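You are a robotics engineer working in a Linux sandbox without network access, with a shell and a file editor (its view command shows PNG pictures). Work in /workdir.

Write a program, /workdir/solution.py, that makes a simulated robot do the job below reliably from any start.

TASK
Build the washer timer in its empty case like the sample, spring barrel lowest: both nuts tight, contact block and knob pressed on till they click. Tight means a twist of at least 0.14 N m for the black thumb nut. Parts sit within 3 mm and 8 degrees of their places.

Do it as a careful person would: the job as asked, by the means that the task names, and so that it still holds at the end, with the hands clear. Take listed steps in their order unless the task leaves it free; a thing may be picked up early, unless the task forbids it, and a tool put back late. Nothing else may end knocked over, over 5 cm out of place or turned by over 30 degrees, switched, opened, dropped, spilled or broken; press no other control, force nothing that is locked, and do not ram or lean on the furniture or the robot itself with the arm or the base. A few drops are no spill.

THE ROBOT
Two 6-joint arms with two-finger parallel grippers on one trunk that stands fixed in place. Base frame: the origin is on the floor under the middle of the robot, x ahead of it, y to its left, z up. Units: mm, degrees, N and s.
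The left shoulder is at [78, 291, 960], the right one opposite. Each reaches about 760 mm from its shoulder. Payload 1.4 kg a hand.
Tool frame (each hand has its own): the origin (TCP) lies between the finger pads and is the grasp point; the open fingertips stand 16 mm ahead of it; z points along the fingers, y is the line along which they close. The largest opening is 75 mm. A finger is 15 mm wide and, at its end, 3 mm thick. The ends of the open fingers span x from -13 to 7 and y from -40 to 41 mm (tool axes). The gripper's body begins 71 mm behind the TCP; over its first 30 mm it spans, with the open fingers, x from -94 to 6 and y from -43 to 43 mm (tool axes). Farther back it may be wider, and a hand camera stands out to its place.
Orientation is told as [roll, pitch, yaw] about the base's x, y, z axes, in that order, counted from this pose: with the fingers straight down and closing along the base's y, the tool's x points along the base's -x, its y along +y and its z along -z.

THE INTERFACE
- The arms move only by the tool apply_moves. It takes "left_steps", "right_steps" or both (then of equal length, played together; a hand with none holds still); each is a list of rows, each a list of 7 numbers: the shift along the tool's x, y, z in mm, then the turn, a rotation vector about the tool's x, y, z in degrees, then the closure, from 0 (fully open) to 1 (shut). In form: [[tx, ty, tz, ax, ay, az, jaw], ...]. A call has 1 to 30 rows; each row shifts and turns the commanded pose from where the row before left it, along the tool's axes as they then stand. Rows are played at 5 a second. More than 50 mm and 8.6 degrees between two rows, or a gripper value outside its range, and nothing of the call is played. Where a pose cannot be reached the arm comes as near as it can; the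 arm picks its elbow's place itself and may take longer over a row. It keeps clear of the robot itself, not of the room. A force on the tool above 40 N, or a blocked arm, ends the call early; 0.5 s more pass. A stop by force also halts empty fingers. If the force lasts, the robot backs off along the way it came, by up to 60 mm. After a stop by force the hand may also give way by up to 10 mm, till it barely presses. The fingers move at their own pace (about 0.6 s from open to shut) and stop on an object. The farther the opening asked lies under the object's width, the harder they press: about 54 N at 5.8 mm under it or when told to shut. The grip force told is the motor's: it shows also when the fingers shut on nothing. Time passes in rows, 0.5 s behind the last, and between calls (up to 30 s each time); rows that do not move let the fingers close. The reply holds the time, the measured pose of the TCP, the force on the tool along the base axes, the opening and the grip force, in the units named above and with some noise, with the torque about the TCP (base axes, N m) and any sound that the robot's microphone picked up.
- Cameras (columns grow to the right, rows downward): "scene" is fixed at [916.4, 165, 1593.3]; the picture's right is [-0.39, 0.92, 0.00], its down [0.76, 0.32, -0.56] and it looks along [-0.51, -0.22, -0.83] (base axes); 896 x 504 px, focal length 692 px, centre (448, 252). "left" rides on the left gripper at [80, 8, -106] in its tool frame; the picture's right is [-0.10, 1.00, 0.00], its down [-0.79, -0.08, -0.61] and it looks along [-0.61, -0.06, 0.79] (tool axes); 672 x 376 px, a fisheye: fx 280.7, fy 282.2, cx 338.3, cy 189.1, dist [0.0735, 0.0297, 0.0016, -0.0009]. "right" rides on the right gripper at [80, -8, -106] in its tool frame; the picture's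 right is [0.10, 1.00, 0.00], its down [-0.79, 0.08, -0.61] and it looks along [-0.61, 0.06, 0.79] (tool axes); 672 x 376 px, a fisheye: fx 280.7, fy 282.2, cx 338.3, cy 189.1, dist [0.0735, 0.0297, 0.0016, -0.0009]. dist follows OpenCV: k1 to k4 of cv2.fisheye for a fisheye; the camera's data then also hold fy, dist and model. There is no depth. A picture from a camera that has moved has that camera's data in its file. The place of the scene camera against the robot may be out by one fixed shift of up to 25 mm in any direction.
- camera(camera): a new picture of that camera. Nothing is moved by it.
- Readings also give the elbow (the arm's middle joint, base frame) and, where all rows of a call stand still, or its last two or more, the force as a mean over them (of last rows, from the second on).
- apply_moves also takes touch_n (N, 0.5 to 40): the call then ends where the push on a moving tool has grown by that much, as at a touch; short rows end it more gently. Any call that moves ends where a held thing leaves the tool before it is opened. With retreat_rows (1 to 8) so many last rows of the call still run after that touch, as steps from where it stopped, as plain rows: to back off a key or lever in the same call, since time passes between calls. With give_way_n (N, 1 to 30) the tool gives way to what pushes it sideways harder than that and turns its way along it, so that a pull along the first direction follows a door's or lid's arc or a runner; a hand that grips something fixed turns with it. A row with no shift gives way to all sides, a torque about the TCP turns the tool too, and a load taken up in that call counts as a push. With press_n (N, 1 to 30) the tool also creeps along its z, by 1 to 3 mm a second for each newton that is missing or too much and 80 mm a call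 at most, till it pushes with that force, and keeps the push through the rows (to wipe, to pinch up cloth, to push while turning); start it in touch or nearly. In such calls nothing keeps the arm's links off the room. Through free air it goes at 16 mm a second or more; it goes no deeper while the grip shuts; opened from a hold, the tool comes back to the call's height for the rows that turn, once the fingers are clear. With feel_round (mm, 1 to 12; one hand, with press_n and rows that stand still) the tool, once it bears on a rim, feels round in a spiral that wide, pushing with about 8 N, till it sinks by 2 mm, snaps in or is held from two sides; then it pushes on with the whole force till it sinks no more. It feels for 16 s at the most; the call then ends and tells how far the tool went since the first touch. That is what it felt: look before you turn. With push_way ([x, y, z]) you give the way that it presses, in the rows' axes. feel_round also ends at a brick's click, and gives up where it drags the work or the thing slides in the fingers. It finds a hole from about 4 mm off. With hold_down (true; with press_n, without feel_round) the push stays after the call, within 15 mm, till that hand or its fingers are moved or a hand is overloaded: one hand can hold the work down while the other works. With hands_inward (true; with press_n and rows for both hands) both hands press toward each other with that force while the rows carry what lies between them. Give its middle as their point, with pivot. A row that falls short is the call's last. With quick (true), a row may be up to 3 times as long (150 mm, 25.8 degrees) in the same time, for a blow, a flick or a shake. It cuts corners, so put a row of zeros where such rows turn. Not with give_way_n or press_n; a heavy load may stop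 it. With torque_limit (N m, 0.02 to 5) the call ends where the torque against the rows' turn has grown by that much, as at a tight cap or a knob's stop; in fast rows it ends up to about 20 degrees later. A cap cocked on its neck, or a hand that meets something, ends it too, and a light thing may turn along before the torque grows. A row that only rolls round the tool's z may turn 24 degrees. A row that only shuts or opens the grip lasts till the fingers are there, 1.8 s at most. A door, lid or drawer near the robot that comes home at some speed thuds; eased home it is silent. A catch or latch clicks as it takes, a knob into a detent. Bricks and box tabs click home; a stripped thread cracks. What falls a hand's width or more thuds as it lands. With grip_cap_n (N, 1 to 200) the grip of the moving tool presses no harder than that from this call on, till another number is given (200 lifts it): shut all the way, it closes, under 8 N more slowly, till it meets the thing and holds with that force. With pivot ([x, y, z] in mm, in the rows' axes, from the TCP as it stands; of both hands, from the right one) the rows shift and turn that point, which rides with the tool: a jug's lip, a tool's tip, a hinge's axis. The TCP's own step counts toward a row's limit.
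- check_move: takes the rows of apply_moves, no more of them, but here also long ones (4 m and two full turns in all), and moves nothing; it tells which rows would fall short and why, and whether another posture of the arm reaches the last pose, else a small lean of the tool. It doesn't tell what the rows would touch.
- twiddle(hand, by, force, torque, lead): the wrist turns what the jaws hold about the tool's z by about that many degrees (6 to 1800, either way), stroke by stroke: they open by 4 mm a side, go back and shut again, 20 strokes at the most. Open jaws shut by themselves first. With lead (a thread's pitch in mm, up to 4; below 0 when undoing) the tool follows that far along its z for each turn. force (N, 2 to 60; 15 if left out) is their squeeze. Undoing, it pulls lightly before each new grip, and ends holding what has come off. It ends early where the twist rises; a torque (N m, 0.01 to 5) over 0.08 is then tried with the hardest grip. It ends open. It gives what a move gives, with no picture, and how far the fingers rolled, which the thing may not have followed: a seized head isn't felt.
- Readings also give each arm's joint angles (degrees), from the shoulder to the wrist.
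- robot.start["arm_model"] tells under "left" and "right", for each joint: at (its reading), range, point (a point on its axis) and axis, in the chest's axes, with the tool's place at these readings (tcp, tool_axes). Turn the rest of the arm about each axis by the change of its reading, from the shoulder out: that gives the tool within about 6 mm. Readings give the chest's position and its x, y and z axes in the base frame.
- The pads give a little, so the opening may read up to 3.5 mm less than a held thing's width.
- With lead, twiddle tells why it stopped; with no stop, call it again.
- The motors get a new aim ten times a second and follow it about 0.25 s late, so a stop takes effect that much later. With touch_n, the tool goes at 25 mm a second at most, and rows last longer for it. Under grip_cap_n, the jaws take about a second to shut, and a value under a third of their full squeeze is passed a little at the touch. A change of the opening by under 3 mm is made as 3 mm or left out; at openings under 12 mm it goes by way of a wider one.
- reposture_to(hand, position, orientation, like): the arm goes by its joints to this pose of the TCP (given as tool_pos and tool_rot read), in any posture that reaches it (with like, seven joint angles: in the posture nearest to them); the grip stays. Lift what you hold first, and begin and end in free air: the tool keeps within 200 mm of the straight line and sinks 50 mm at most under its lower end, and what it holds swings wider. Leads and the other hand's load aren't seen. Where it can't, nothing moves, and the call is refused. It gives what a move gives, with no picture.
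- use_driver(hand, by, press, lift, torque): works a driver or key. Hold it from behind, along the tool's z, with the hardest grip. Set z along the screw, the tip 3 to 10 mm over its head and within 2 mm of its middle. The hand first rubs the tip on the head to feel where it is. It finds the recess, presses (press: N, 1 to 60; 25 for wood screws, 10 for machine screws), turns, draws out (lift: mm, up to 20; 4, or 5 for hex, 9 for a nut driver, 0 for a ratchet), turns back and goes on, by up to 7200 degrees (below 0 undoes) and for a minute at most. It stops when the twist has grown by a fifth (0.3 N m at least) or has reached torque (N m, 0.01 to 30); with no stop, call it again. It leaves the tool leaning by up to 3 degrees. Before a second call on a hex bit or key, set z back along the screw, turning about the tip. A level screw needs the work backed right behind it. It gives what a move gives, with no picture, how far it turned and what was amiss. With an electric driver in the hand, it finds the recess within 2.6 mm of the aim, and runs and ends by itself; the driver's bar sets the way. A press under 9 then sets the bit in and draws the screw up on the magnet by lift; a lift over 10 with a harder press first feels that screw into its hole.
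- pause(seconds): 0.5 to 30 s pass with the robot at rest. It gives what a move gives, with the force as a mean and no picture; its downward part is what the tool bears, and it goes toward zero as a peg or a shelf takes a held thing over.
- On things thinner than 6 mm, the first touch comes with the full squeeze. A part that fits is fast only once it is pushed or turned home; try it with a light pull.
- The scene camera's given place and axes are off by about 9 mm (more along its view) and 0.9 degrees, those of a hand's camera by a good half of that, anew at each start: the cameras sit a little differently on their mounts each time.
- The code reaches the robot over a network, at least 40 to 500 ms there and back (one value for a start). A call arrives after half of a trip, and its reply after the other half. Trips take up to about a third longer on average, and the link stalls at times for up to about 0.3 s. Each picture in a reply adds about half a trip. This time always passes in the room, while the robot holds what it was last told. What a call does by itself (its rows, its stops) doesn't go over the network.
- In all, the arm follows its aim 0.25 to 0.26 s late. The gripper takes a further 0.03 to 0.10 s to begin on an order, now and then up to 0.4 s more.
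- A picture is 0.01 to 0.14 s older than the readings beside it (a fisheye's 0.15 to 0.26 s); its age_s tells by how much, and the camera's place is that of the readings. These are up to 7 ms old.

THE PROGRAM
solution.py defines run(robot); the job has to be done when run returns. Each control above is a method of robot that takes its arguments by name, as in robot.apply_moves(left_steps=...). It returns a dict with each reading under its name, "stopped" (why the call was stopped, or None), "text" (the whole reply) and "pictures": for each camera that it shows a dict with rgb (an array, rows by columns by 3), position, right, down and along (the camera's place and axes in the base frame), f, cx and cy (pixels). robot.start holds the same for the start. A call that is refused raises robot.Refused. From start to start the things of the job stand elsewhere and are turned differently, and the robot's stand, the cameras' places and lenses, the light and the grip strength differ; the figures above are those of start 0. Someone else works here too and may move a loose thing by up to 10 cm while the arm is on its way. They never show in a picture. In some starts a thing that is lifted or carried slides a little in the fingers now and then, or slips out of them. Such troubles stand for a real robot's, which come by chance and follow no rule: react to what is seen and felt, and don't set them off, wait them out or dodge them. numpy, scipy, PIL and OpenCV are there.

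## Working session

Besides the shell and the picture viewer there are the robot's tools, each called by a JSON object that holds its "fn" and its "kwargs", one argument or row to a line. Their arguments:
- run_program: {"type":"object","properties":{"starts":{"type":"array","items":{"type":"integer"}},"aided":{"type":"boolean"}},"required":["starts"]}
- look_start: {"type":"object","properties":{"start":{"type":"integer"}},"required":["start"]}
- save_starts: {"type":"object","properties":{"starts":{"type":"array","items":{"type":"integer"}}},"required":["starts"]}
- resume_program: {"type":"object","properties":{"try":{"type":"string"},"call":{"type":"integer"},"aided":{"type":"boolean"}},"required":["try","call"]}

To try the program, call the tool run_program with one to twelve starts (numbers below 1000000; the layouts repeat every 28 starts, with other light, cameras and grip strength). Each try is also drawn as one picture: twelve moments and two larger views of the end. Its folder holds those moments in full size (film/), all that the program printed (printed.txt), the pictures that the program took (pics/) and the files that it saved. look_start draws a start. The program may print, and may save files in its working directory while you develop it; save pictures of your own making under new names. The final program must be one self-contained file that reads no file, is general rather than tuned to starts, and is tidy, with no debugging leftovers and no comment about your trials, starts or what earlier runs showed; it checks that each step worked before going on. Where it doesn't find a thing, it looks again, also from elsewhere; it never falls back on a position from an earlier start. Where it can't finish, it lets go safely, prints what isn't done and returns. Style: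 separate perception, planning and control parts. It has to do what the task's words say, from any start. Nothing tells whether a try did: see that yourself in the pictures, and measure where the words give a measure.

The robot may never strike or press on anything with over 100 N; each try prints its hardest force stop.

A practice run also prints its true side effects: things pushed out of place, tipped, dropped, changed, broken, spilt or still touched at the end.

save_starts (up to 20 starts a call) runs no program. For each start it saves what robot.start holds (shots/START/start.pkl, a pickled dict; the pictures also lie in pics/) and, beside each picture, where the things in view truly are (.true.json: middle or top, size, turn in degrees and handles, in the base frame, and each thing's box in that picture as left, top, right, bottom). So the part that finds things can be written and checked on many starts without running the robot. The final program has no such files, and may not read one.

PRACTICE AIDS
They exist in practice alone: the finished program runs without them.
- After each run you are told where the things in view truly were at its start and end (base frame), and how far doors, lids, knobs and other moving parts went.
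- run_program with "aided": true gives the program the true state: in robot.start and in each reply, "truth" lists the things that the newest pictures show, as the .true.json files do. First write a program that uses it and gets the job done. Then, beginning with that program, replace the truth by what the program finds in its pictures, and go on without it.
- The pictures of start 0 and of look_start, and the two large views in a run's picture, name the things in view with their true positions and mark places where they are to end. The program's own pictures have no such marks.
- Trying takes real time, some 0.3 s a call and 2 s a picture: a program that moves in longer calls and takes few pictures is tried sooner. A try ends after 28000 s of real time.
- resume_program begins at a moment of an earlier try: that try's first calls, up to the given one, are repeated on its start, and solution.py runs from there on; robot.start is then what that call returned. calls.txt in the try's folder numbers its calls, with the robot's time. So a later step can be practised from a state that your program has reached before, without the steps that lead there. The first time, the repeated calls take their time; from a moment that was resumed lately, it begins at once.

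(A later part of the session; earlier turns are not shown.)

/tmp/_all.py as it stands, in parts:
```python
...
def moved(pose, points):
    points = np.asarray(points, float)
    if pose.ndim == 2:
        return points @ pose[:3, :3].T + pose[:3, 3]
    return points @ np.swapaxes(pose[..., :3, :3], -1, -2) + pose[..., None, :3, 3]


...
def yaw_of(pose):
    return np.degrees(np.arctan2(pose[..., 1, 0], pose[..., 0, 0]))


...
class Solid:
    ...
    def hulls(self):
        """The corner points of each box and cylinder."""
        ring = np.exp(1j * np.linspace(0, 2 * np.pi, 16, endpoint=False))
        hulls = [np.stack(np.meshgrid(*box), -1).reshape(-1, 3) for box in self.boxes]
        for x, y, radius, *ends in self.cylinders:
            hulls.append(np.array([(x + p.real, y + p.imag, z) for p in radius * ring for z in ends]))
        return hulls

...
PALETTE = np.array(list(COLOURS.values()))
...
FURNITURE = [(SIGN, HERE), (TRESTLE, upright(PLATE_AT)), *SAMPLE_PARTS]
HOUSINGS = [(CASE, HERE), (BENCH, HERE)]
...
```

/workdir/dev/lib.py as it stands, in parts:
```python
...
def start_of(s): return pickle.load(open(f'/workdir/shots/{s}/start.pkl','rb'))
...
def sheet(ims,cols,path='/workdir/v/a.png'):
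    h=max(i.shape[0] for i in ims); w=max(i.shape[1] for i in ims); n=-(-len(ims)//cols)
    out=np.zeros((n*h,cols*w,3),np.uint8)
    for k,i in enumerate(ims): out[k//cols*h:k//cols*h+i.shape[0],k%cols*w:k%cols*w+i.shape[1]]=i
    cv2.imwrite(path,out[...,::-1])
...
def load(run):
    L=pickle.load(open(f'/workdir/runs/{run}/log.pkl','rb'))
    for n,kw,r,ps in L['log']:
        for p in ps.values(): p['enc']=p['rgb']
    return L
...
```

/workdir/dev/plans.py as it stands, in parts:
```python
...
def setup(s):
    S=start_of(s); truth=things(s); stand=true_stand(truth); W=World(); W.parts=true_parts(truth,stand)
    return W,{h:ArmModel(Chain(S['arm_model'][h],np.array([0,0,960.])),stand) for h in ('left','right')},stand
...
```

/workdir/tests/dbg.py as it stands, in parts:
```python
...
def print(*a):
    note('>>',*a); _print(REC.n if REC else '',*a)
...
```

```bash
cd /workdir; grep -v "cam [0-9]\|fit [0-9]\|cam rej" runs/021_start4/printed.txt | cut -c1-170 | awk -F'|' '$1>=284' | head -150
```

```text
the fingers do not get round the white gear
the white gear has shifted
the white gear has shifted
the white gear has shifted
the fingers do not get round the white gear
the brass gear is not where it was seen
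the brass gear is not where it was seen
the brass gear is not where it was seen
the brass gear is not where it was seen
285|534   deepen 3.8
286|536   deepen 4.1
288|537   at grip: ahead -0.0 aside 0.2 deep -3.8 open 60
292|543   deepen 3.7
293|545   deepen 3.9
295|546   at grip: ahead 0.0 aside -0.2 deep -3.5 open 60
299|552   deepen 3.0
300|554   deepen 3.1
302|555   at grip: ahead 0.2 aside 0.0 deep -2.8 open 60
303|557   shut 27.2 52.1
306|564    held 0.69,0.74/172 [-0.0 -0.1 0.3 -0.1 0.0 0.0] 
308|568   lowered [-2.4 0.2 -0.9 0.2 0.7 -0.0]
310|572 == contact block left 3 [-41.1 132.3 0.0] 15/-60 [-35.0 22.0 15.0] 15/0 12.0
312|576    sight 0.31 [-2.0 1.0 0.0]
315|581   deepen 1.4
317|582   at grip: ahead -0.2 aside -0.4 deep 0.7 open 60
318|584   shut 27.2 52.0
321|590    held 0.94,0.93/234 [0.1 -0.0 0.2 -0.0 0.3 -0.0] 
323|593    held 0.89,0.90/241 [0.0 0.0 0.1 0.0 -0.1 -0.0] 
323|593   hover [1.9 -2.7 7.4 -0.5 -0.2 0.1]
325|597   peck [-0.9 -0.8 -1.3 -0.8 -0.1 0.2]
328|600    held 0.82,0.82/239 [-0.1 0.0 0.0 0.0 -0.0 -0.0] 
328|600   hover [-0.2 0.6 6.0 0.1 0.3 -0.0]
330|605   peck [0.9 -3.0 -1.2 -0.6 -0.1 -0.1]
333|608    held 0.82,0.81/230 [-0.0 0.0 0.0 0.0 0.1 -0.0] 
333|608   hover [0.6 -0.7 2.2 -0.3 0.1 0.1]
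335|612   peck [-1.0 -1.5 -1.4 -0.8 0.4 0.2]
338|615    held 0.90,0.89/222 [-0.1 0.0 0.0 0.0 0.1 -0.0] 
338|615   hover [0.8 -0.7 7.8 -0.1 0.3 -0.0]
340|620   peck [-0.5 -2.6 -1.1 -0.3 -0.0 -0.6]
343|623    held 0.83,0.84/234 [-0.1 0.0 0.0 -0.0 0.0 -0.0] 
343|623   hover [0.9 -1.4 4.7 -0.6 0.1 0.1]
345|627   peck [0.2 -0.2 -2.1 -0.7 0.2 0.3]
348|630    held 0.83,0.83/234 [-0.1 0.0 0.0 0.0 0.0 -0.0] 
348|630   hover [0.7 3.0 2.3 0.5 0.2 0.1]
350|635   peck [-4.8 -2.6 -0.4 -0.2 1.4 -0.6]
353|638    held 0.84,0.83/239 [-0.1 -0.0 0.0 -0.0 0.1 -0.0] 
353|638   hover [1.3 1.3 4.7 0.1 0.1 0.2]
355|642   peck [3.8 -2.2 -0.5 -0.5 -0.5 0.2]
358|646    held 0.84,0.83/233 [-0.0 0.0 0.0 0.0 0.0 -0.0] 
358|646   hover [2.0 -1.1 4.3 -0.4 0.1 0.1]
360|650   peck [-4.8 1.1 -0.4 -0.4 0.8 -0.7]
363|654    held 0.89,0.89/241 [0.1 -0.0 0.0 0.0 -0.2 -0.0] 
363|654   hover [1.6 -1.6 8.6 -0.7 -0.0 -0.0]
365|658   peck [-2.3 -2.0 -1.4 -0.9 0.3 -0.2]
368|662    held 0.89,0.87/225 [-0.1 0.0 0.0 0.0 0.1 -0.0] 
368|662   hover [2.0 -0.0 5.6 -0.5 -0.1 0.2]
370|666   peck [-0.6 0.0 -1.6 -0.6 0.6 0.3]
373|670    held 0.87,0.87/226 [-0.1 -0.0 0.0 -0.0 0.0 -0.0] 
373|670   hover [3.0 0.9 5.2 0.1 0.0 0.1]
374|673   peck [-1.0 -0.3 -4.6 -0.2 0.5 -0.3]
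375|674   press 4.0 [-1.4 -1.3 0.9 -0.4 0.5 -0.5] [1.5, -0.7, 9.0]
376|676   press 8.0 [-0.9 -1.5 0.5 -0.4 0.5 -0.5] [2.5, -0.7, 12.3]
377|677   !! heard: snap
377|677   press 12.0 [-1.8 -2.7 -0.3 -0.7 0.3 -0.6] [3.5, -1.5, 16.9]
378|678   eased [-2.0 -1.4 -0.1 -0.5 0.3 -0.6] [2.1, -1.6, 6.0]
381|682   check 0.82/262 height 1.4 lean 1 0.8 0.8 0.8
381|682 checkpoint top plate
381|682 == thumb nut PULL left 14 [-12.0 -98.0 0.0] 38/-25 [-83.7 7.3 0.0]
383|691    sight 0.03 [19.0 -2.0 0.0]
383|691    sight 0.07 [119.0 -56.0 0.0]
the thumb nut is not where it was seen
386|700 search top p[-106.0 -195.0 10.0] thumb[-140.0 106.0 0.0] thumb[-199.0 81.0 -3.0] knob[-137.0 26.0 0.0]
386|700 == thumb nut left 8 [-140.0 106.0 0.0] 10/-70 [-40.0 130.0 0.0] 10/-50 12.0
388|710    sight 0.69 [-1.0 1.0 0.0]
392|715   at grip: ahead 3.3 aside -0.2 deep 1.0 open 52
397|721   at grip: ahead -1.0 aside 0.7 deep -1.0 open 52
398|722   shut 18.8 52.0
401|727    held 0.21,0.40/51 [0.1 -0.0 1.5 0.0 -1.4 -0.0] SLID
403|731   lowered [-2.4 1.3 0.8 0.3 0.7 -0.2]
405|734 == top plate left 10 [-106.1 -194.7 10.0] 40/-75 [-90.0 110.0 0.0] 40/-75 12.0
407|740    sight 0.40 [0.0 2.0 0.0]
411|746   at grip: ahead -1.1 aside 0.5 deep 0.2 open 72
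412|748   shut 39.2 52.1
416|757    held 0.40,0.48/140 [0.6 0.2 0.9 -1.2 0.0 0.2] 
418|761   lowered [-1.9 -1.4 4.2 -0.2 -0.1 -0.6]
420|764 == top plate left 4 [-91.9 108.6 0.0] 25/-91 [0.0 0.0 52.7] 25/-90 12.0
422|768    sight 0.56 [3.0 -7.0 0.0]
425|773   deepen 1.9
427|774   at grip: ahead -1.3 aside -0.4 deep -1.2 open 72
428|776   shut 38.6 51.7
431|782    held 0.70,0.60/208 [-0.0 0.1 0.1 0.0 0.1 0.4] 
433|785    held 0.75,0.75/214 [-0.1 0.1 0.1 0.0 0.1 -0.1] 
433|785   hover [1.2 -1.3 8.6 -0.3 -0.1 -0.0]
434|788   peck [0.1 -0.4 -8.6 -0.5 0.0 -0.5]
435|790   lowered [-0.3 -0.8 -1.1 -0.1 -0.2 -0.1]
438|793   check 0.95/192 height -0.5 lean 1 0.9 0.9 1.0 1.0 0.4 0.3 0.3
438|793 checkpoint thumb nut
438|793 == thumb nut left 5 [-40.5 132.7 0.0] 35/-60 [0.0 -60.0 56.7] 35/-70 12.0
440|800    sight 0.58 [0.0 0.0 0.0]
444|805   at grip: ahead 2.5 aside -0.2 deep -0.9 open 52
445|806   shut 18.5 52.0
448|813    held 0.85,0.91/46 [0.7 -0.1 0.9 0.0 -0.0 -0.0] 
450|816    held 0.92,0.88/46 [0.1 -0.0 0.2 0.0 0.1 -0.0] 
450|816   hover [0.5 -0.7 6.5 -0.1 -0.3 -0.1]
451|819   peck [0.4 -0.3 -4.5 0.9 -0.4 -0.6]
454|822   check 0.65/68 height 5.0 lean 0 0.1 0.6 0.6 0.6 0.2
454|822 strokes left 45/0 335.0 245.0
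461|836   check 0.95/56 height 4.6 lean 0 0.2 0.9 0.9 0.4 0.3
464|842   stroke [-1.2 -1.3 0.8] 18.8 [1.8 -0.9 1.2] at 247 M [0.01, 0.22, 0.08] 52.0
467|849   deepen 1.5
470|854   stroke [-0.5 -1.3 -0.9] 18.8 [1.8 -1.4 -0.4] at 247 M [-0.01, 0.26, 0.07] 52.4
473|860   deepen 4.2
476|865   stroke [0.6 -1.6 -0.6] 18.8 [1.4 -2.6 -0.2] at 247 M [0.0, 0.3, 0.06] 51.9
479|872   deepen 3.9
482|877   stroke [0.4 -1.6 -1.2] 18.8 [1.5 -2.3 -0.8] at 246 M [-0.12, 0.15, 0.06] 51.7
485|883   deepen 4.0
488|888   stroke [0.8 -1.0 -0.5] 18.8 [1.8 -1.2 0.0] at 246 M [0.07, 0.22, 0.05] 52.2
491|892   check 0.88/56 height 3.7 lean 0 0.3 0.9 0.9 0.4 0.4
492|895   deepen 1.7
493|897   deepen 1.6
496|902   stroke [0.8 -2.9 -0.4] 18.8 [1.3 -2.1 -0.3] at 246 M [0.0, 0.31, 0.1] 51.6
501|912   stroke [-0.6 -2.9 -0.7] 18.8 [2.0 -1.9 -0.3] at 247 M [0.01, 0.28, 0.08] 52.0
506|922   stroke [0.9 -2.2 1.1] 18.8 [1.5 -1.5 0.8] at 246 M [0.03, 0.28, 0.08] 52.4
508|926   short [-0.0 1.2 -2.5 2.5 0.1 0.2]
511|931   deepen 1.3
514|936   stroke [0.6 -0.8 -2.0] 18.8 [2.2 -0.5 -1.5] at 247 M [-0.02, 0.21, 0.06] 52.0
519|946   stroke [0.6 -0.8 -1.4] 18.8 [1.7 0.4 -1.9] at 246 M [-0.01, 0.07, 0.06] 51.9
522|950   check 0.95/55 height 2.6 lean 0 0.9 0.9 0.3 0.4 0.4
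525|957   stroke [1.5 -1.6 -0.0] 18.5 [1.5 -2.8 1.7] at 246 M [0.02, 0.18, 0.12] 52.4
528|963   deepen 2.1
531|969   stroke [0.6 -2.3 0.0] 18.5 [1.2 -2.9 0.9] at 246 M [0.02, 0.22, 0.07] 51.8
536|979   stroke [-1.2 -2.7 -1.0] 18.2 [1.4 -2.7 0.8] at 247 M [0.01, 0.24, 0.08] 52.2
539|985   deepen 1.5
542|990   stroke [1.3 -2.1 -0.1] 18.5 [1.0 -2.5 0.8] at 246 M [-0.04, 0.24, 0.07] 51.9
547|1000   stroke [-0.3 -2.9 -2.9] 18.5 [1.1 -2.3 -1.6] at 247 M [0.04, 0.27, 0.07] 51.9
550|1004   check 0.91/55 height 1.6 lean 0 0.9 0.9 0.3 0.4 0.4
553|1011   stroke [-0.1 -1.5 -1.7] 18.5 [2.3 -1.1 -1.0] at 247 M [0.03, 0.19, 0.09] 52.2
558|1021   stroke [1.6 -2.1 -2.3] 18.2 [1.5 -1.7 -1.9] at 247 M [0.0, 0.21, 0.05] 52.1
563|1031   stroke [0.6 -2.1 -0.6] 18.2 [1.7 -1.8 0.4] at 247 M [0.01, 0.25, 0.05] 52.0
568|1041   stroke [0.4 -2.3 -0.8] 18.5 [1.6 -1.4 -0.5] at 247 M [0.0, 0.22, 0.08] 52.2
571|1047   deepen 3.1
574|1052   stroke [-0.5 -3.2 -1.4] 18.5 [1.5 -3.1 -0.6] at 247 M [-0.09, 0.24, 0.1] 52.0
577|1056   check 0.84/57 height 0.6 lean 1 0.8 0.8 0.3 0.3 0.4
578|1059   deepen 2.4
581|1064   stroke [0.2 -1.8 -1.4] 18.5 [1.6 -1.7 -0.7] at 247 M [-0.04, 0.21, 0.12] 51.8
586|1074   stroke [-0.0 -1.8 -0.6] 18.5 [1.7 -1.5 0.5] at 247 M [-0.02, 0.28, 0.09] 51.5
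591|1084   stroke [2.7 -2.3 -1.8] 18.2 [1.5 -2.9 -1.2] at 247 M [-0.03, 0.33, 0.08] 51.9
596|1094   stroke [-0.9 -1.7 0.7] 18.5 [2.1 -1.5 1.7] at 247 M [-0.04, 0.24, 0.19] 52.3
601|1105   stroke [1.3 -2.0 -2.5] 18.5 [1.7 -2.5 -1.5] at 248 M [0.04, 0.12, 0.39] 52.0
604|1109   check 0.79/57 height 0.0 lean 0 0.8 0.2 0.3 0.3 0.3
```

```bash
cd /workdir; grep -v "cam [0-9]\|fit [0-9]\|cam rej" runs/021_start4/printed.txt | cut -c1-170 | awk -F'|' '$1+0>=604' | head -40; echo ------; grep -v "cam [0-9]\|fit [0-9]\|cam rej\|held\|hover\|deepen" runs/021_start14/printed.txt | cut -c1-170 | grep -v "stroke \[" | tail -n +2 | head -150
```

```text
604|1109   check 0.79/57 height 0.0 lean 0 0.8 0.2 0.3 0.3 0.3
605|1112   deepen 2.9
608|1117   stroke [-1.2 -1.2 -1.4] 18.8 [1.7 -2.4 1.1] at 248 M [0.06, 0.08, 0.39] 51.7
610|1121   short [-0.0 1.3 -2.9 2.7 0.1 0.3]
613|1123   check 0.95/61 height -0.2 lean 1 1.0 0.3 0.2 0.3 0.4
614|1126 checkpoint thumb nut
614|1126 == thumb nut left 3 [-199.0 81.0 -3.0] 10/-70 [0.0 60.0 56.7] 10/-60 12.0
616|1130    sight 0.10 [-16.0 -7.0 0.0]
616|1130    sight 0.15 [3.0 47.0 0.0]
619|1139 search thumb[-193.0 283.0 -3.0] knob[-137.0 26.0 0.0]
619|1139 == thumb nut left 3 [-193.0 283.0 -3.0] 10/-70 [0.0 60.0 56.7] 10/-50 12.0
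621|1146    sight 0.12 [-1.0 13.0 0.0]
621|1146    sight 0.12 [34.0 39.0 0.0]
629|1171 search thumb[-13.0 -59.0 15.0] knob[-137.0 26.0 0.0]
633|1185 search thumb[-179.0 263.0 -3.0] knob[-137.0 26.0 0.0]
633|1185 == thumb nut left 3 [-179.0 263.0 -3.0] 10/-70 [0.0 60.0 56.7] 10/-50 12.0
635|1190    sight 0.11 [-8.0 -12.0 0.0]
635|1190    sight 0.11 [113.0 90.0 0.0]
643|1215 search thumb[-14.0 55.0 15.0] knob[-137.0 26.0 0.0]
650|1240 search thumb[-26.0 -97.0 0.0] knob[-137.0 26.0 0.0]
650|1240 == thumb nut right 16 [-26.0 -97.0 0.0] 45/10 [0.0 60.0 56.7] 45/0 4.5
652|1250    sight 0.60 [12.0 -1.0 0.0]
653|1253   short [0.0 2.2 -5.2 4.1 0.1 0.0]
655|1256   short [0.1 1.0 -3.7 2.4 0.1 0.0]
664|1284 search thumb[-26.0 -97.0 0.0] knob[-137.0 26.0 0.0]
664|1284 == thumb nut right 15 [-26.0 -97.0 0.0] 45/10 [0.0 60.0 56.7] 45/0 4.5
666|1294    sight 0.61 [12.0 -1.0 0.0]
667|1297   short [0.0 -0.3 -2.6 1.7 0.1 0.1]
669|1300   short [0.0 -1.0 -2.8 2.2 -0.1 0.1]
671|1302   short [0.0 0.6 -6.3 2.7 -0.3 -0.1]
681|1331 search thumb[-26.0 -97.0 0.0] knob[-137.0 26.0 0.0]
681|1331 == thumb nut PULL right 16 [-26.0 -97.0 0.0] 50/-5 [-83.7 7.3 0.0]
683|1341    sight 0.60 [12.0 0.0 0.0]
698|1391 search thumb? knob[-137.0 26.0 0.0]
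700|1396 search thumb[-12.0 -98.0 0.0] knob[-137.0 26.0 0.0]
701|1396 search thumb[-199.0 81.0 -3.0] knob[-137.0 26.0 0.0]
701|1396 == thumb nut left 3 [-199.0 81.0 -3.0] 10/-70 [0.0 60.0 56.7] 10/-60 12.0
703|1406    sight 0.12 [4.0 -20.0 0.0]
703|1406    sight 0.11 [4.0 -21.0 0.0]
705|1415 END pics 188
------
9|28 checkpoint spring barrel
15|51 mount [1.7 0.6 2.0 -0.2 0.0 0.2] 0.8863636363636364
15|51 == spring barrel left 3 [62.0 438.0 -3.0] 20/-10 [0.0 22.0 15.0] 20/-70 12.0
17|58    sight 0.27 [-20.0 10.0 0.0]
17|58    sight 0.28 [19.0 115.0 0.0]
the spring barrel is not where it was seen
22|93 search sprin[-33.0 229.0 0.0] white[-111.0 184.0 0.0] yello? blue [-19.0 303.0 -3.0] brass[-28.0 144.0 0.0] switc[39.0 330.0 -3.0] conta[79.0 257.0 6.0] top p? thum
22|93 == spring barrel left 3 [-33.0 229.0 0.0] 20/-50 [0.0 22.0 15.0] 20/-70 12.0
24|116    sight 0.37 [9.0 -5.0 0.0]
24|116    sight 0.37 [9.0 -5.0 0.0]
the spring barrel is not where it was seen
29|152 search sprin[59.0 358.0 -3.0] white[-111.0 184.0 0.0] yello? blue [-19.0 303.0 -3.0] brass[-28.0 144.0 0.0] switc[39.0 330.0 -3.0] conta[79.0 257.0 6.0] top p? thu
29|152 == spring barrel left 3 [59.0 358.0 -3.0] 20/-20 [0.0 22.0 15.0] 20/-70 12.0
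31|175    sight 0.23 [4.0 6.0 0.0]
31|175    sight 0.32 [4.0 80.0 0.0]
the spring barrel is not where it was seen
36|210 search sprin[-185.0 235.0 -3.0] white[-111.0 184.0 0.0] yello? blue [-19.0 303.0 -3.0] brass[-28.0 144.0 0.0] switc[39.0 330.0 -3.0] conta[79.0 257.0 6.0] top p? t
36|210 == spring barrel left 3 [-185.0 235.0 -3.0] 20/-80 [0.0 22.0 15.0] 20/-70 12.0
38|235    sight 0.09 [-19.0 -18.0 0.0]
38|235    sight 0.17 [74.0 -46.0 0.0]
the spring barrel is not where it was seen
43|271 search sprin[27.0 338.0 -3.0] white[-111.0 184.0 0.0] yello? blue [-19.0 303.0 -3.0] brass[-28.0 144.0 0.0] switc[39.0 330.0 -3.0] conta[79.0 257.0 6.0] top p? thu
43|271 == spring barrel left 3 [27.0 338.0 -3.0] 20/-30 [0.0 22.0 15.0] 20/-70 12.0
45|294    sight 0.21 [2.0 6.0 0.0]
45|294    sight 0.30 [34.0 100.0 0.0]
the spring barrel is not where it was seen
57|372 mount [6.0 -0.4 -1.1 -0.1 0.2 0.4] 0.8658372891424085
59|376 search sprin[-112.0 -80.0 0.0] white[-111.0 184.0 0.0] yello[-140.0 30.0 0.0] blue [-19.0 303.0 -3.0] brass[-28.0 144.0 0.0] switc[39.0 330.0 -3.0] conta[79.0 257.
60|402 == spring barrel left 5 [-112.0 -80.0 0.0] 35/-70 [0.0 22.0 15.0] 35/-80 12.0
63|410    sight 0.69 [1.0 1.0 0.0]
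67|416   at grip: ahead 1.0 aside -0.6 deep -0.7 open 26
68|418   shut 12.7 58.1
75|430   peck [-0.2 -0.2 -5.7 -0.5 0.3 0.9]
77|434   lowered [-0.2 0.1 -0.4 -0.0 -0.1 -0.2]
80|438   check 0.99/74 height -0.4 lean 1 1.0 1.0 0.1 0.1 0.1 0.1 0.2 0.1
80|438 checkpoint white gear
80|438 == white gear left 5 [-111.0 184.0 0.0] 35/-60 [8.1 -36.5 16.9] 35/-70 12.0
82|444    sight 0.46 [-1.0 1.0 0.0]
86|449   at grip: ahead 1.4 aside 0.1 deep -0.4 open 26
87|451   shut 9.4 58.2
93|465   peck [0.1 -0.1 -5.3 -0.6 -1.0 -0.0]
94|467   lowered [0.6 0.8 0.2 -0.0 -0.3 -0.1]
97|470   check 0.65/80 height -0.2 lean 0 0.7 0.7 0.2 0.1 0.1 0.1 0.1
97|470 checkpoint yellow gear
97|470 == yellow gear left 5 [-140.0 30.0 0.0] 35/-70 [-5.5 -17.5 21.9] 35/-30 12.0
100|477    sight 0.67 [0.0 1.0 0.0]
104|483   at grip: ahead 0.1 aside 0.7 deep 0.4 open 25
105|484   shut 9.4 57.9
111|497   peck [-0.1 -0.0 -7.8 -0.2 -1.0 -1.0]
112|498   lowered [0.1 -1.2 -0.4 -0.2 -0.2 0.1]
115|502   check 0.85/109 height -0.3 lean 0 0.8 0.8 0.1 0.1 0.0 0.1 0.0
115|502 checkpoint blue gear
115|502 == blue gear left 6 [-19.0 303.0 -3.0] 30/-40 [15.3 -3.0 26.9] 30/-70 12.0
118|510    sight 0.66 [1.0 -1.0 0.0]
122|516   at grip: ahead 1.4 aside 0.0 deep -0.6 open 25
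123|518   shut 9.0 57.9
129|531   peck [2.5 -0.0 -7.7 0.5 -1.3 -0.9]
130|533   lowered [3.9 -0.5 0.5 0.2 -1.0 -0.2]
133|537   check 0.88/90 height 0.1 lean 0 0.9 0.9 0.2 0.1 0.1 0.1 0.0
133|537 checkpoint brass gear
133|537 == brass gear left 3 [-28.0 144.0 0.0] 20/-50 [0.0 22.0 31.8] 20/-60 12.0
136|543    sight 0.85 [0.0 0.0 0.0]
140|549   at grip: ahead -0.2 aside -0.1 deep -0.5 open 27
141|551   shut 13.8 58.5
147|563   peck [-0.8 0.4 -8.7 0.1 -0.2 1.0]
149|567   lowered [0.1 0.0 -0.5 -0.2 0.0 0.1]
152|570   check 0.71/107 height 0.1 lean 0 0.7 0.7 0.7 0.1 0.1 0.1 0.0 0.0
152|570 checkpoint switch cam
152|570 == switch cam left 4 [39.0 330.0 -3.0] 25/-30 [0.0 22.0 41.7] 25/-60 12.0
154|578    sight 0.58 [1.0 -1.0 0.0]
158|583   at grip: ahead -0.1 aside 0.5 deep 0.2 open 57
159|585   shut 23.2 58.3
165|598   peck [0.5 0.2 -5.8 -0.3 -4.6 0.8]
167|602   lowered [0.3 -0.1 0.3 -0.0 -0.2 -0.1]
170|606   check 0.33/43 height -0.5 lean 0 0.3 0.3 0.2 0.0 0.0 0.0 0.1 0.1
170|606 checkpoint contact block
170|606 == contact block left 11 [78.9 256.6 6.0] 40/-30 [-110.0 260.0 1.3] -38/-120 12.0
172|618    sight 0.42 [-0.6 1.7 0.0]
176|623   at grip: ahead 0.9 aside 2.1 deep -0.9 open 60
177|625   shut 26.7 57.8
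182|638   lowered [-4.0 -2.0 1.1 -0.7 0.6 -0.1]
184|642 == contact block left 4 [-110.1 255.8 0.0] -10/-120 [-35.0 22.0 15.0] -10/-180 12.0
186|645    sight 0.42 [-1.0 -2.0 0.0]
190|650   at grip: ahead 1.1 aside 1.1 deep 0.4 open 60
191|652   shut 26.9 57.5
198|667   peck [1.5 0.4 -4.8 -0.2 -0.9 -0.5]
199|668   press 4.0 [2.1 0.4 1.9 -0.2 -1.1 -0.4] [0.3, -1.0, 8.2]
200|670   press 8.0 [2.0 -0.0 2.0 -0.3 -1.2 -0.5] [-0.9, -2.4, 15.9]
201|671   !! heard: snap
201|671   press 12.0 [2.3 -0.3 1.7 -0.4 -1.3 -0.5] [-2.4, 0.3, 17.5]
202|672   eased [1.7 0.2 0.0 -0.2 -1.2 -0.7] [-1.0, -3.1, 7.7]
205|676   check 0.76/149 height -0.1 lean 0 0.8 0.7 0.6
205|676 checkpoint top plate
207|689 == top plate right 11 [-108.1 -193.7 10.0] 40/-75 [-40.0 230.0 0.0] 40/5 12.0
209|696    sight 0.38 [2.0 1.0 0.0]
213|702   at grip: ahead 3.7 aside 4.2 deep 5.2 open 72
214|704   shut 40.0 58.0
220|717   lowered [1.3 -5.3 18.7 -1.4 -0.5 -0.2]
224|730 == top plate left 4 [-34.6 230.3 18.7] 30/-10 [0.0 0.0 52.7] 30/-90 12.0
226|735    sight 0.54 [1.0 -9.0 0.0]
230|741   at grip: ahead 0.9 aside -0.7 deep 0.5 open 72
231|743   shut 38.6 57.7
238|757   peck [2.7 -1.4 0.0 -0.1 -1.0 0.3]
243|766   peck [2.9 -2.2 0.5 -0.4 -1.0 0.1]
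247|773   peck [0.8 -0.4 -3.4 -0.3 -0.4 0.5]
248|775   lowered [0.2 -1.1 -0.5 -0.2 -0.1 -0.1]
251|778   check 0.85/212 height -0.7 lean 2 0.9 0.9 0.8 0.4 0.4 0.4 0.4
251|778 checkpoint thumb nut
251|778 == thumb nut left 5 [109.0 327.0 -3.0] 40/-10 [0.0 -60.0 56.7] 40/-60 12.0
253|784    sight 0.04 [7.0 -2.0 0.0]
253|784    sight 0.09 [-41.0 26.0 0.0]
the thumb nut is not where it was seen
256|792 search thumb[109.0 308.0 -3.0] thumb[-184.0 -127.0 -3.0] knob[-105.0 403.0 -3.0]
256|792 == thumb nut left 5 [109.0 308.0 -3.0] 40/-10 [0.0 -60.0 56.7] 40/-60 12.0
258|798    sight 0.04 [5.0 14.0 0.0]
258|798    sight 0.12 [-43.0 55.0 0.0]
the thumb nut is not where it was seen
261|805 search thumb[55.0 344.0 -3.0] thumb[-184.0 -127.0 -3.0] knob[-104.0 405.0 -3.0]
261|805 == thumb nut left 5 [55.0 344.0 -3.0] 40/-30 [0.0 -60.0 56.7] 40/-60 12.0
263|812    sight 0.13 [8.0 17.0 0.0]
263|812    sight 0.16 [-50.0 -18.0 0.0]
the thumb nut is not where it was seen
268|826 search thumb[-86.0 254.0 0.0] thumb[-184.0 -127.0 -3.0] knob[-104.0 405.0 -3.0]
268|826 == thumb nut left 6 [-86.0 254.0 0.0] 40/-20 [0.0 -60.0 56.7] 40/-60 12.0
270|832    sight 0.62 [0.0 -1.0 0.0]
274|838   at grip: ahead 1.5 aside -0.8 deep 1.0 open 52
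275|840   shut 18.6 58.1
281|854   peck [1.4 0.5 -3.2 1.5 -1.1 -1.6]
284|858   check 0.63/66 height 4.5 lean 1 0.1 0.6 0.6 0.2 0.2
284|858 strokes left 45/0 330.0 260.0
291|871   check 0.80/56 height 4.5 lean 0 0.2 0.8 0.8 0.2 0.2
318|923   check 0.84/55 height 3.6 lean 0 0.3 0.8 0.8 0.2 0.2
344|973   check 0.81/56 height 3.2 lean 0 0.2 0.8 0.8 0.2 0.3
370|1024   check 0.82/56 height 2.3 lean 0 0.8 0.8 0.2 0.2 0.3
396|1074   check 0.80/56 height 1.5 lean 0 0.8 0.8 0.2 0.2 0.3
423|1127   check 0.88/58 height 0.3 lean 0 0.9 0.9 0.2 0.2 0.1
449|1178   check 0.88/58 height -0.2 lean 0 0.9 0.3 0.2 0.3 0.3
460|1198   check 0.90/58 height -0.4 lean 1 0.9 0.2 0.2 0.2 0.3
461|1201 checkpoint thumb nut
461|1201 == thumb nut left 6 [-184.0 -127.0 -3.0] 40/-80 [0.0 60.0 56.7] 40/-60 12.0
463|1206    sight 0.03 [17.0 1.0 0.0]
463|1206    sight 0.07 [-10.0 39.0 0.0]
the thumb nut is not where it was seen
469|1223 search thumb[-176.0 256.0 -3.0] knob[-104.0 404.0 -3.0]
469|1223 == thumb nut left 3 [-176.0 256.0 -3.0] 15/-80 [0.0 60.0 56.7] 15/-60 12.0
471|1228    sight 0.11 [-8.0 -8.0 0.0]
471|1228    sight 0.12 [41.0 59.0 0.0]
the thumb nut is not where it was seen
484|1272 search thumb[72.0 -74.0 0.0] knob[-104.0 404.0 -3.0]
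no hand can take the thumb nut
```

```bash
cd /workdir; head -12 runs/021_start14/printed.txt | cut -c1-400; cat dev/b2.py; cat dev/f5.py; cat tests/rec.py; ls shots | tr '\n' ' '; ls runs/021_start14/pics | head
```

```text
9|28 survey sprin[62.0 438.0]0.30 white[-111.0 184.0]0.86 yello? blue [-19.0 303.0]0.80 brass[-28.0 144.0]0.85 switc[39.0 330.0]0.53 conta[79.0 257.0]0.36 top p? thumb[-87.0 254.0]0.60 thumb[-184.0 -127.0]0.28 knob[-25.0 227.0]0.87
9|28 checkpoint spring barrel
11|39      cam 0.76/733 s5 [-30.8 14.8 -2.0]
13|44      cam 0.79/1146 s3 [-2.9 -2.8 -2.5]
15|51      cam 0.77/885 s3 [-0.5 2.5 1.3]
15|51 mount [1.7 0.6 2.0 -0.2 0.0 0.2] 0.8863636363636364
15|51 == spring barrel left 3 [62.0 438.0 -3.0] 20/-10 [0.0 22.0 15.0] 20/-70 12.0
17|58      cam rejected 0.26/141 s1
17|58    sight 0.27 [-20.0 10.0 0.0]
17|58    fit 0.17/139 sink 6.1 [-1.6 -0.1 0.5] [40.4 447.9 -2.5] lean 0
17|58    sight 0.28 [19.0 115.0 0.0]
17|58    fit 0.28/142 sink 6.1 [-2.5 -1.7 2.5] [78.5 551.3 -0.5] lean 0
from plans import *
def show(u): return None if u is None else ('PULL',u.side,desc(u.hook),round(float(np.degrees(np.arcsin(u.hook[2,1])))),u.way.round(),round(u.cost,1)) if isinstance(u,Pull) else (u.side,u.room,desc(u.start@u.grip),desc(u.end@u.grip),'seat' if u.final else u.end[:2,3],round(u.cost,1))
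def do(p,u):
    p.pose=shifted(p.pose,u.way) if isinstance(u,Pull) else u.end if abs(lean_of(u.end)-12)>1 else upright(u.end[:3,3]*(1,1,0),yaw_of(u.end))
def sim(s,only=range(11),W=None,models=None):
    if W is None: W,models,stand=setup(s)
    out=[]; t0=time.time(); ok=True
    for k,p in enumerate(W.parts):
        if p.kind=='plate':
            for j in range(k+1,11):
                q=W.parts[j]
                later=Relief(HOUSINGS+FURNITURE+[(r.solid,r.seat) for r in W.parts[:j]]+[(r.solid,r.pose) for r in W.parts[j+1:]],q)
                for it in range(3):
                    if not is_hemmed_in(q,models,later): break
                    u=plan_move(q,models,Relief(W.bodies(q),q),[],later); out.append(('early',q.name,q.pose[:2,3].round(),show(u)))
                    if u is None: break
                    do(q,u)
        if k in only:
          for it in range(5):
            u=plan_move(p,models,Relief(W.bodies(p),p),[])
            if u is None or isinstance(u,Pull) or u.room<12 or u.cost>15: out.append((p.name,p.pose[:2,3].round(),show(u)))
            if u is None: ok=False; break
            do(p,u)
            if getattr(u,'final',0): break
        p.pose=p.seat
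    print(s,'OK' if ok else 'FAIL',f'{time.time()-t0:.0f}s',*out,sep='\n    ' if out else ' ',flush=True)
if __name__=='__main__':
    for s in map(int,sys.argv[1:]): sim(s,(0,1,2,3,4,5,8,9,10))
from f3 import *
res={}
for s in map(int,sys.argv[1:]):
    truth=things(s); st=true_stand(truth); parts=true_parts(truth,st); pic=picture(s,'scene'); t0=time.time()
    W=World(); W.survey(pic); o=f'{s} {time.time()-t0:.1f}s'
    for p in W.parts:
        if p.pose is None: o+=f' {p.name} NONE'; continue
        q=min((q for q in parts if q.name==p.name),key=lambda q: length(q.pose[:2,3]-p.pose[:2,3])); e=length(q.pose[:2,3]-p.pose[:2,3])
        a=0 if p.round else length(rotvec(q.pose[:3,:3].T@p.pose[:3,:3]))
        o+=f' {p.score:.2f}'+(f'[{p.name} {e:.0f} {a:.0f}]' if e>5 or a>12 else '')
    print(o)
import pickle, time
np.set_printoptions(suppress=True,precision=2,linewidth=200)
class Rec:
    def __init__(s,robot,start=None):
        s.robot=robot; s.start=start or robot.start; s.Refused=robot.Refused; s.log=[]; s.truth=robot.start.get('truth'); s.t=0
    def __getattr__(s,name):
        f=getattr(s.robot,name)
        def call(**kw):
            r=f(**kw); s.log.append((name,kw,{k:v for k,v in r.items() if k!='pictures'},{c:{k:(v if k!='rgb' else cv2.imencode('.png',v)[1]) for k,v in p.items()} for c,p in (r.get('pictures') or {}).items()}))
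            s.truth=r.get('truth') or s.truth; s.t=r.get('time_s',s.t)
            return r
        return call
    def save(s): pickle.dump(dict(start=s.start,log=s.log),open('log.pkl','wb'))
def extra(r):
    return [l for l in r['text'].split('\n') if l and not l.startswith(('left_','right_','time','chest','right joints','left joints','truth','stops so far'))]
def true_stand(truth):
    pl=[t for t in truth if 'plate' in t['name']][0]; d=0 if pl['yaw']<-70 else 45
    return inverse(upright(np.array(pl['centre'])+about_z(d)@[106.1,194.7,-12],d))
def true_pose(truth,name,stand,k=0):
    t=[t for t in truth if name in t['name']][k]
    return stand@upright([*t['centre'][:2],t['foot_top_z'][0]],t['yaw'])
def dump_state(obj,path,robot):
    class P(pickle.Pickler):
        def persistent_id(s,o):
            if o is robot: return ('robot',)
            if isinstance(o,type) and globals().get(o.__name__) is o: return ('cls',o.__name__)
    with open(path,'wb') as f: P(f).dump(obj)
def load_state(path,robot):
    class U(pickle.Unpickler):
        def persistent_load(s,k): return robot if k[0]=='robot' else globals()[k[1]]
    return U(open(path,'rb')).load()
0 1 10 11 12 13 14 15 16 17 18 19 2 20 21 22 23 24 25 26 27 3 4 5 6 7 8 9 000_left.json
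000_left.png
000_right.json
000_right.png
000_scene.json
000_scene.png
007_scene.json
007_scene.png
010_left.json
010_left.png
```

```bash
cd /workdir/dev; cat f3.py plans.py; python3 - <<'E'
exec(open('/workdir/dev/lib.py').read())
ims=[cv2.imread(f'/workdir/runs/021_start14/pics/{n}')[...,::-1] for n in ('007_scene.png','010_left.png')]
import os
print(sorted(os.listdir('/workdir/runs/021_start14/pics'))[:30])
L=load('021_start14')
for k,(n,kw,r,ps) in enumerate(L['log'][:12]): print(k,n,list(kw),r.get('time_s'),list(ps))
sheet([cv2.resize(ims[0],None,fx=1.6,fy=1.6,interpolation=cv2.INTER_CUBIC)],1)
E
```

```text
from plans import *
poses=pickle.load(open('poses.pkl','rb')); data={}
def picture(s,cam):
    S=start_of(s); pic=Picture(S['pictures'][cam]); pic.pose=poses[s,cam]
    if cam!='scene': pic.hide_hand(inverse(read_pose(S,cam))@pic.told,75); pic.hidden=cv2.dilate(pic.hidden,np.ones((21,21),np.uint8))
    return pic
if __name__=='__main__':
  for (s,cam) in poses:
    truth=things(s); st=true_stand(truth); parts=true_parts(truth,st); pic=picture(s,cam)
    g=ground_grid((-160,-290),(70,280),6).reshape(-1,3); px=pic.pixels(g); ok=pic.shows(px); mat=np.median(sample(pic.image,px[None])[0][ok],0)
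    data.setdefault('mat',[]).append(np.r_[hue(mat),mat.max(),1,cam=='scene'])
    for p in parts:
        if 'plate' in p.name or p.pose is None: continue
        if p.round: R,z=p.solid.cylinders[0,[2,4]]; pts=moved(p.pose,ALL_ROUND[:,:3,0]*(R-3.5)+UP*z)
        else: pts=moved(p.pose,[(-6,y,z) for y in np.linspace(-11,11,8) for z in (3,5,7)])
        px=pic.pixels(pts)
        if not pic.shows(px,12).all(): continue
        c=np.median(sample(pic.image,px[None])[0],0); data.setdefault(p.name,[]).append(np.r_[hue(c),c.max(),c.mean()/mat.mean(),cam=='scene'])
  for k,v in data.items():
    v=np.array(v)
    for sc in (1,0):
        w=v[v[:,4]==sc]; print(f'{k:14s}',sc,len(w),*(np.percentile(w[:,j],(2,15,50,85,98)) for j in range(4)))
from lib import *
exec(open('/workdir/tests/rec.py').read()); np.set_printoptions(precision=2)
def things(s):
    t={}
    for c in ['scene','left','right']:
        for th in json.load(open(f'/workdir/shots/{s}/pics/000_{c}.true.json'))['things']: t[(th['name'],tuple(th['centre']))]=th
    return list(t.values())
def true_parts(truth,stand):
    parts=timer_parts(); nuts=0
    for p in parts:
        ts=[t for t in truth if p.name in t['name']]; k=0
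        if p.name=='thumb nut': k=nuts; nuts+=1
        if k>=len(ts): continue
        t=ts[k]; c=np.array(t['centre']); p.tilt=t.get('tilt',0)
        if p.name=='contact block': p.pose=stand@upright([*c[:2],c[2]-6],t['yaw']-90)@LYING
        elif p.name=='top plate': p.pose=stand@upright([*c[:2],t['foot_top_z'][0]],t['yaw']+90)
        else: p.pose=stand@upright([*c[:2],t['foot_top_z'][0]],t['yaw'])
    return parts
def desc(T): return f'{np.degrees(np.arcsin(-T[2,0])):.0f}/{wrapped(np.degrees(np.arctan2(T[1,1],T[0,1]))-90):.0f}'
def setup(s):
    S=start_of(s); truth=things(s); stand=true_stand(truth); W=World(); W.parts=true_parts(truth,stand)
    return W,{h:ArmModel(Chain(S['arm_model'][h],np.array([0,0,960.])),stand) for h in ('left','right')},stand
if __name__=='__main__':
  for s in map(int,sys.argv[2:]):
    W,models,stand=setup(s); out=[]; t0=time.time()
    for i,p in enumerate(W.parts):
        o=p.name[:5]+f'({p.pose[0,3]:.0f},{p.pose[1,3]:.0f})'
        if str(i) in sys.argv[1].split(','):
          for n in range(5):
            rel=Relief(W.bodies(p),p); tr=plan_transfer(p,models,rel)
            if tr is None: o+=' NONE'; break
            o+=f' {tr.side[0].upper()}{tr.cost:.0f}[{desc(tr.start@tr.grip)}>{desc(tr.end@tr.grip)}]'+(f'y{tr.grip[1,3]:.0f}' if 'plate' in p.name else 'e' if tr.width==30.3 else '')
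            p.pose=tr.end if abs(lean_of(tr.end)-12)>1 else upright(tr.end[:3,3]*(1,1,0),yaw_of(tr.end))
            if tr.final: break
          if p.fastening=='thread': st=plan_strokes(p,models,Relief(W.bodies(p),p)); o+=f' ~{st.side[0]}{desc(st.grip)[:-2]}:{st.first-st.last:.0f}'
          out.append(o)
        p.pose=p.seat
    print(s,f'{time.time()-t0:.0f}s',' | '.join(out),flush=True)
['000_left.json', '000_left.png', '000_right.json', '000_right.png', '000_scene.json', '000_scene.png', '007_scene.json', '007_scene.png', '010_left.json', '010_left.png', '013_scene.json', '013_scene.png', '016_left.json', '016_left.png', '019_left.json', '019_left.png', '022_left.json', '022_left.png', '025_left.json', '025_left.png', '029_scene.json', '029_scene.png', '032_left.json', '032_left.png', '035_left.json', '035_left.png', '039_scene.json', '039_scene.png', '042_left.json', '042_left.png']
0 reposture_to ['hand', 'position', 'orientation', 'like'] 0.9 []
1 apply_moves ['left_steps'] 5.8 []
2 reposture_to ['hand', 'position', 'orientation', 'like'] 6.8 []
3 apply_moves ['right_steps'] 12.4 []
4 camera ['camera'] None ['scene']
5 apply_moves ['left_steps'] 20.5 []
6 camera ['camera'] None ['left']
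7 apply_moves ['left_steps'] 28.0 []
8 camera ['camera'] None ['scene']
9 apply_moves ['left_steps'] 39.4 []
10 camera ['camera'] None ['left']
11 apply_moves ['left_steps'] 44.4 []
```

View /workdir/v/a.png

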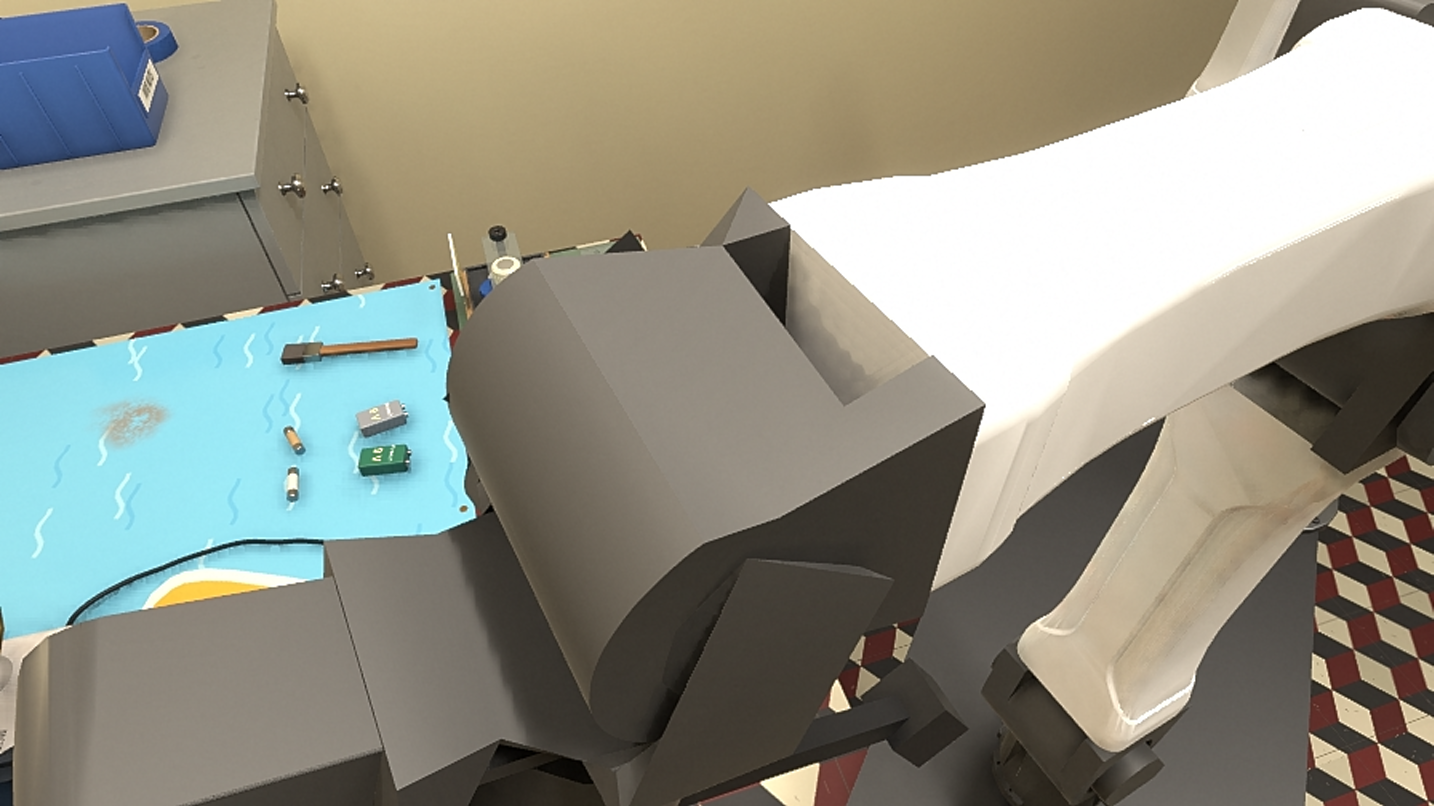

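```bash
cd /workdir/dev; cat > t1.py <<'E'
from plans import *
import matplotlib
E
python3 - <<'E'
import sys; sys.path.insert(0,'/workdir/dev')
from plans import *
im=np.full((1000,1100,3),255,np.uint8)
def px(p): return (int((p[1]+330)*1.3),int((p[0]+330)*1.3))
for solid,pose in HOUSINGS+FURNITURE:
    for h in solid.hulls():
        cv2.polylines(im,[cv2.convexHull(np.array([px(q) for q in moved(pose,h)]))],True,(150,150,150),1)
for s in range(28):
    W,models,stand=setup(s); S=start_of(s)
    cam=moved(stand,S['pictures']['scene']['position'])
    print(s,'yaw',round(float(yaw_of(stand))),'L',models['left'].shoulder_at.round(),'R',models['right'].shoulder_at.round(),'cam',cam.round(),'cam base',np.round(S['pictures']['scene']['position']),[p.name for p in W.parts if p.pose is None])
    for k,p in enumerate(W.parts):
        if p.pose is not None:
            c=PALETTE[p.solid.stuff[0]]*200
            cv2.putText(im,'S123BCKPnnO'[k],px(p.pose[:3,3]),cv2.FONT_HERSHEY_SIMPLEX,.45,tuple(map(int,c)),1 if k not in (8,9) else 2)
sheet([im[100:700]],1)
E
```

```text
0 yaw -45 L [-137.  610.  181.] R [-561.  186.  181.] cam [373. -91. 855.] cam base [ 916.  165. 1593.] []
1 yaw -45 L [-138.  560.  181.] R [-562.  136.  181.] cam [-551. -869.  851.] cam base [  778. -1002.  1589.] []
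2 yaw -45 L [-238.  460.  181.] R [-662.   36.  181.] cam [ 101. -580.  638.] cam base [1035. -196. 1376.] []
3 yaw -45 L [-236.  461.  181.] R [-660.   37.  181.] cam [ 340. -174.  787.] cam base [ 916.  258. 1525.] []
4 yaw -45 L [-238.  510.  181.] R [-662.   85.  181.] cam [296. -14. 863.] cam base [ 807.  307. 1601.] []
5 yaw -45 L [-238.  560.  181.] R [-662.  136.  181.] cam [ 411. -264.  670.] cam base [1102.  176. 1408.] []
6 yaw -45 L [-187.  560.  181.] R [-612.  136.  181.] cam [ 195. -472.  704.] cam base [1060. -159. 1442.] []
7 yaw -45 L [-138.  510.  181.] R [-562.   86.  181.] cam [ 195. -464.  693.] cam base [ 984. -154. 1431.] []
8 yaw 0 L [-332.  590.  181.] R [-332.  -10.  181.] cam [513. -22. 708.] cam base [ 906. -313. 1446.] []
9 yaw -45 L [-185.  508.  181.] R [-610.   84.  181.] cam [-172. -387.  853.] cam base [ 702. -324. 1591.] []
10 yaw -45 L [-88. 610. 181.] R [-512.  186.  181.] cam [ 407. -244.  829.] cam base [1014.   46. 1567.] []
11 yaw -45 L [-88. 510. 181.] R [-512.   85.  181.] cam [238. 374. 834.] cam base [ 386.  434. 1572.] []
12 yaw -45 L [-88. 610. 181.] R [-512.  186.  181.] cam [ 217. -473.  757.] cam base [1041. -250. 1495.] []
13 yaw -45 L [-187.  510.  181.] R [-612.   86.  181.] cam [270. -69. 896.] cam base [ 793.  213. 1634.] []
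14 yaw -45 L [-238.  510.  181.] R [-662.   85.  181.] cam [ 15. 660. 683.] cam base [ 132.  585. 1421.] []
15 yaw 0 L [-432.  390.  181.] R [-432. -210.  181.] cam [ 83. 703. 816.] cam base [ 575.  612. 1554.] []
16 yaw -45 L [-88. 510. 181.] R [-512.   85.  181.] cam [343. 337. 808.] cam base [ 487.  483. 1546.] []
17 yaw 0 L [-432.  390.  181.] R [-432. -210.  181.] cam [ 464. -110.  759.] cam base [ 957. -200. 1497.] []
18 yaw -45 L [-88. 510. 181.] R [-512.   85.  181.] cam [ -72. -583.  700.] cam base [ 844. -462. 1438.] []
19 yaw 0 L [-432.  390.  181.] R [-432. -210.  181.] cam [ 62. 669. 850.] cam base [ 554.  578. 1588.] []
20 yaw -45 L [-88. 659. 181.] R [-512.  235.  181.] cam [302.  18. 920.] cam base [ 790.  122. 1658.] []
21 yaw 0 L [-282.  690.  181.] R [-282.   90.  181.] cam [403.  38. 945.] cam base [ 745. -352. 1683.] []
22 yaw -45 L [-188.  510.  181.] R [-612.   85.  181.] cam [ 380. -149.  748.] cam base [ 928.  236. 1486.] []
23 yaw 0 L [-332.  590.  181.] R [-332.  -10.  181.] cam [ 347. -238.  738.] cam base [ 739. -528. 1476.] []
24 yaw 0 L [-332.  590.  181.] R [-332.  -10.  181.] cam [ 500. -161.  642.] cam base [ 892. -452. 1380.] []
25 yaw -45 L [-138.  510.  181.] R [-562.   86.  181.] cam [ 165. -561.  597.] cam base [1032. -243. 1335.] []
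26 yaw 0 L [-284.  690.  181.] R [-284.   90.  181.] cam [431. -18. 815.] cam base [ 775. -408. 1553.] []
27 yaw -45 L [-138.  560.  181.] R [-562.  136.  181.] cam [  31. -435.  821.] cam base [ 883. -284. 1559.] []
```

View /workdir/v/a.png

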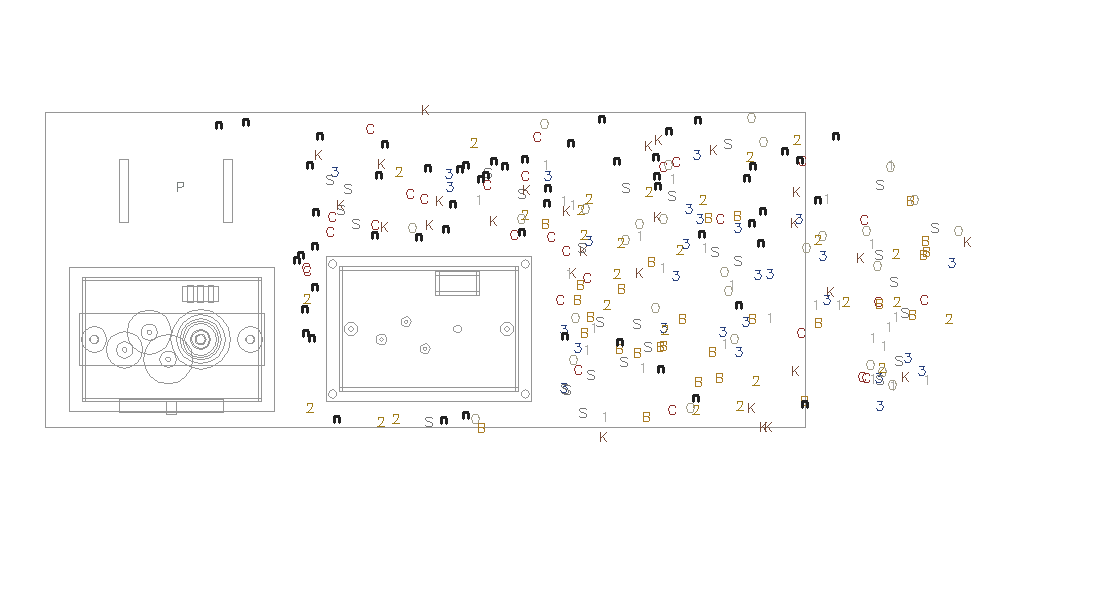

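```bash
cd /workdir/dev; python3 show.py 021_start4 383 652 --part 8 --full --scale 1.6 --cols 1
```

```text
(no output)
```

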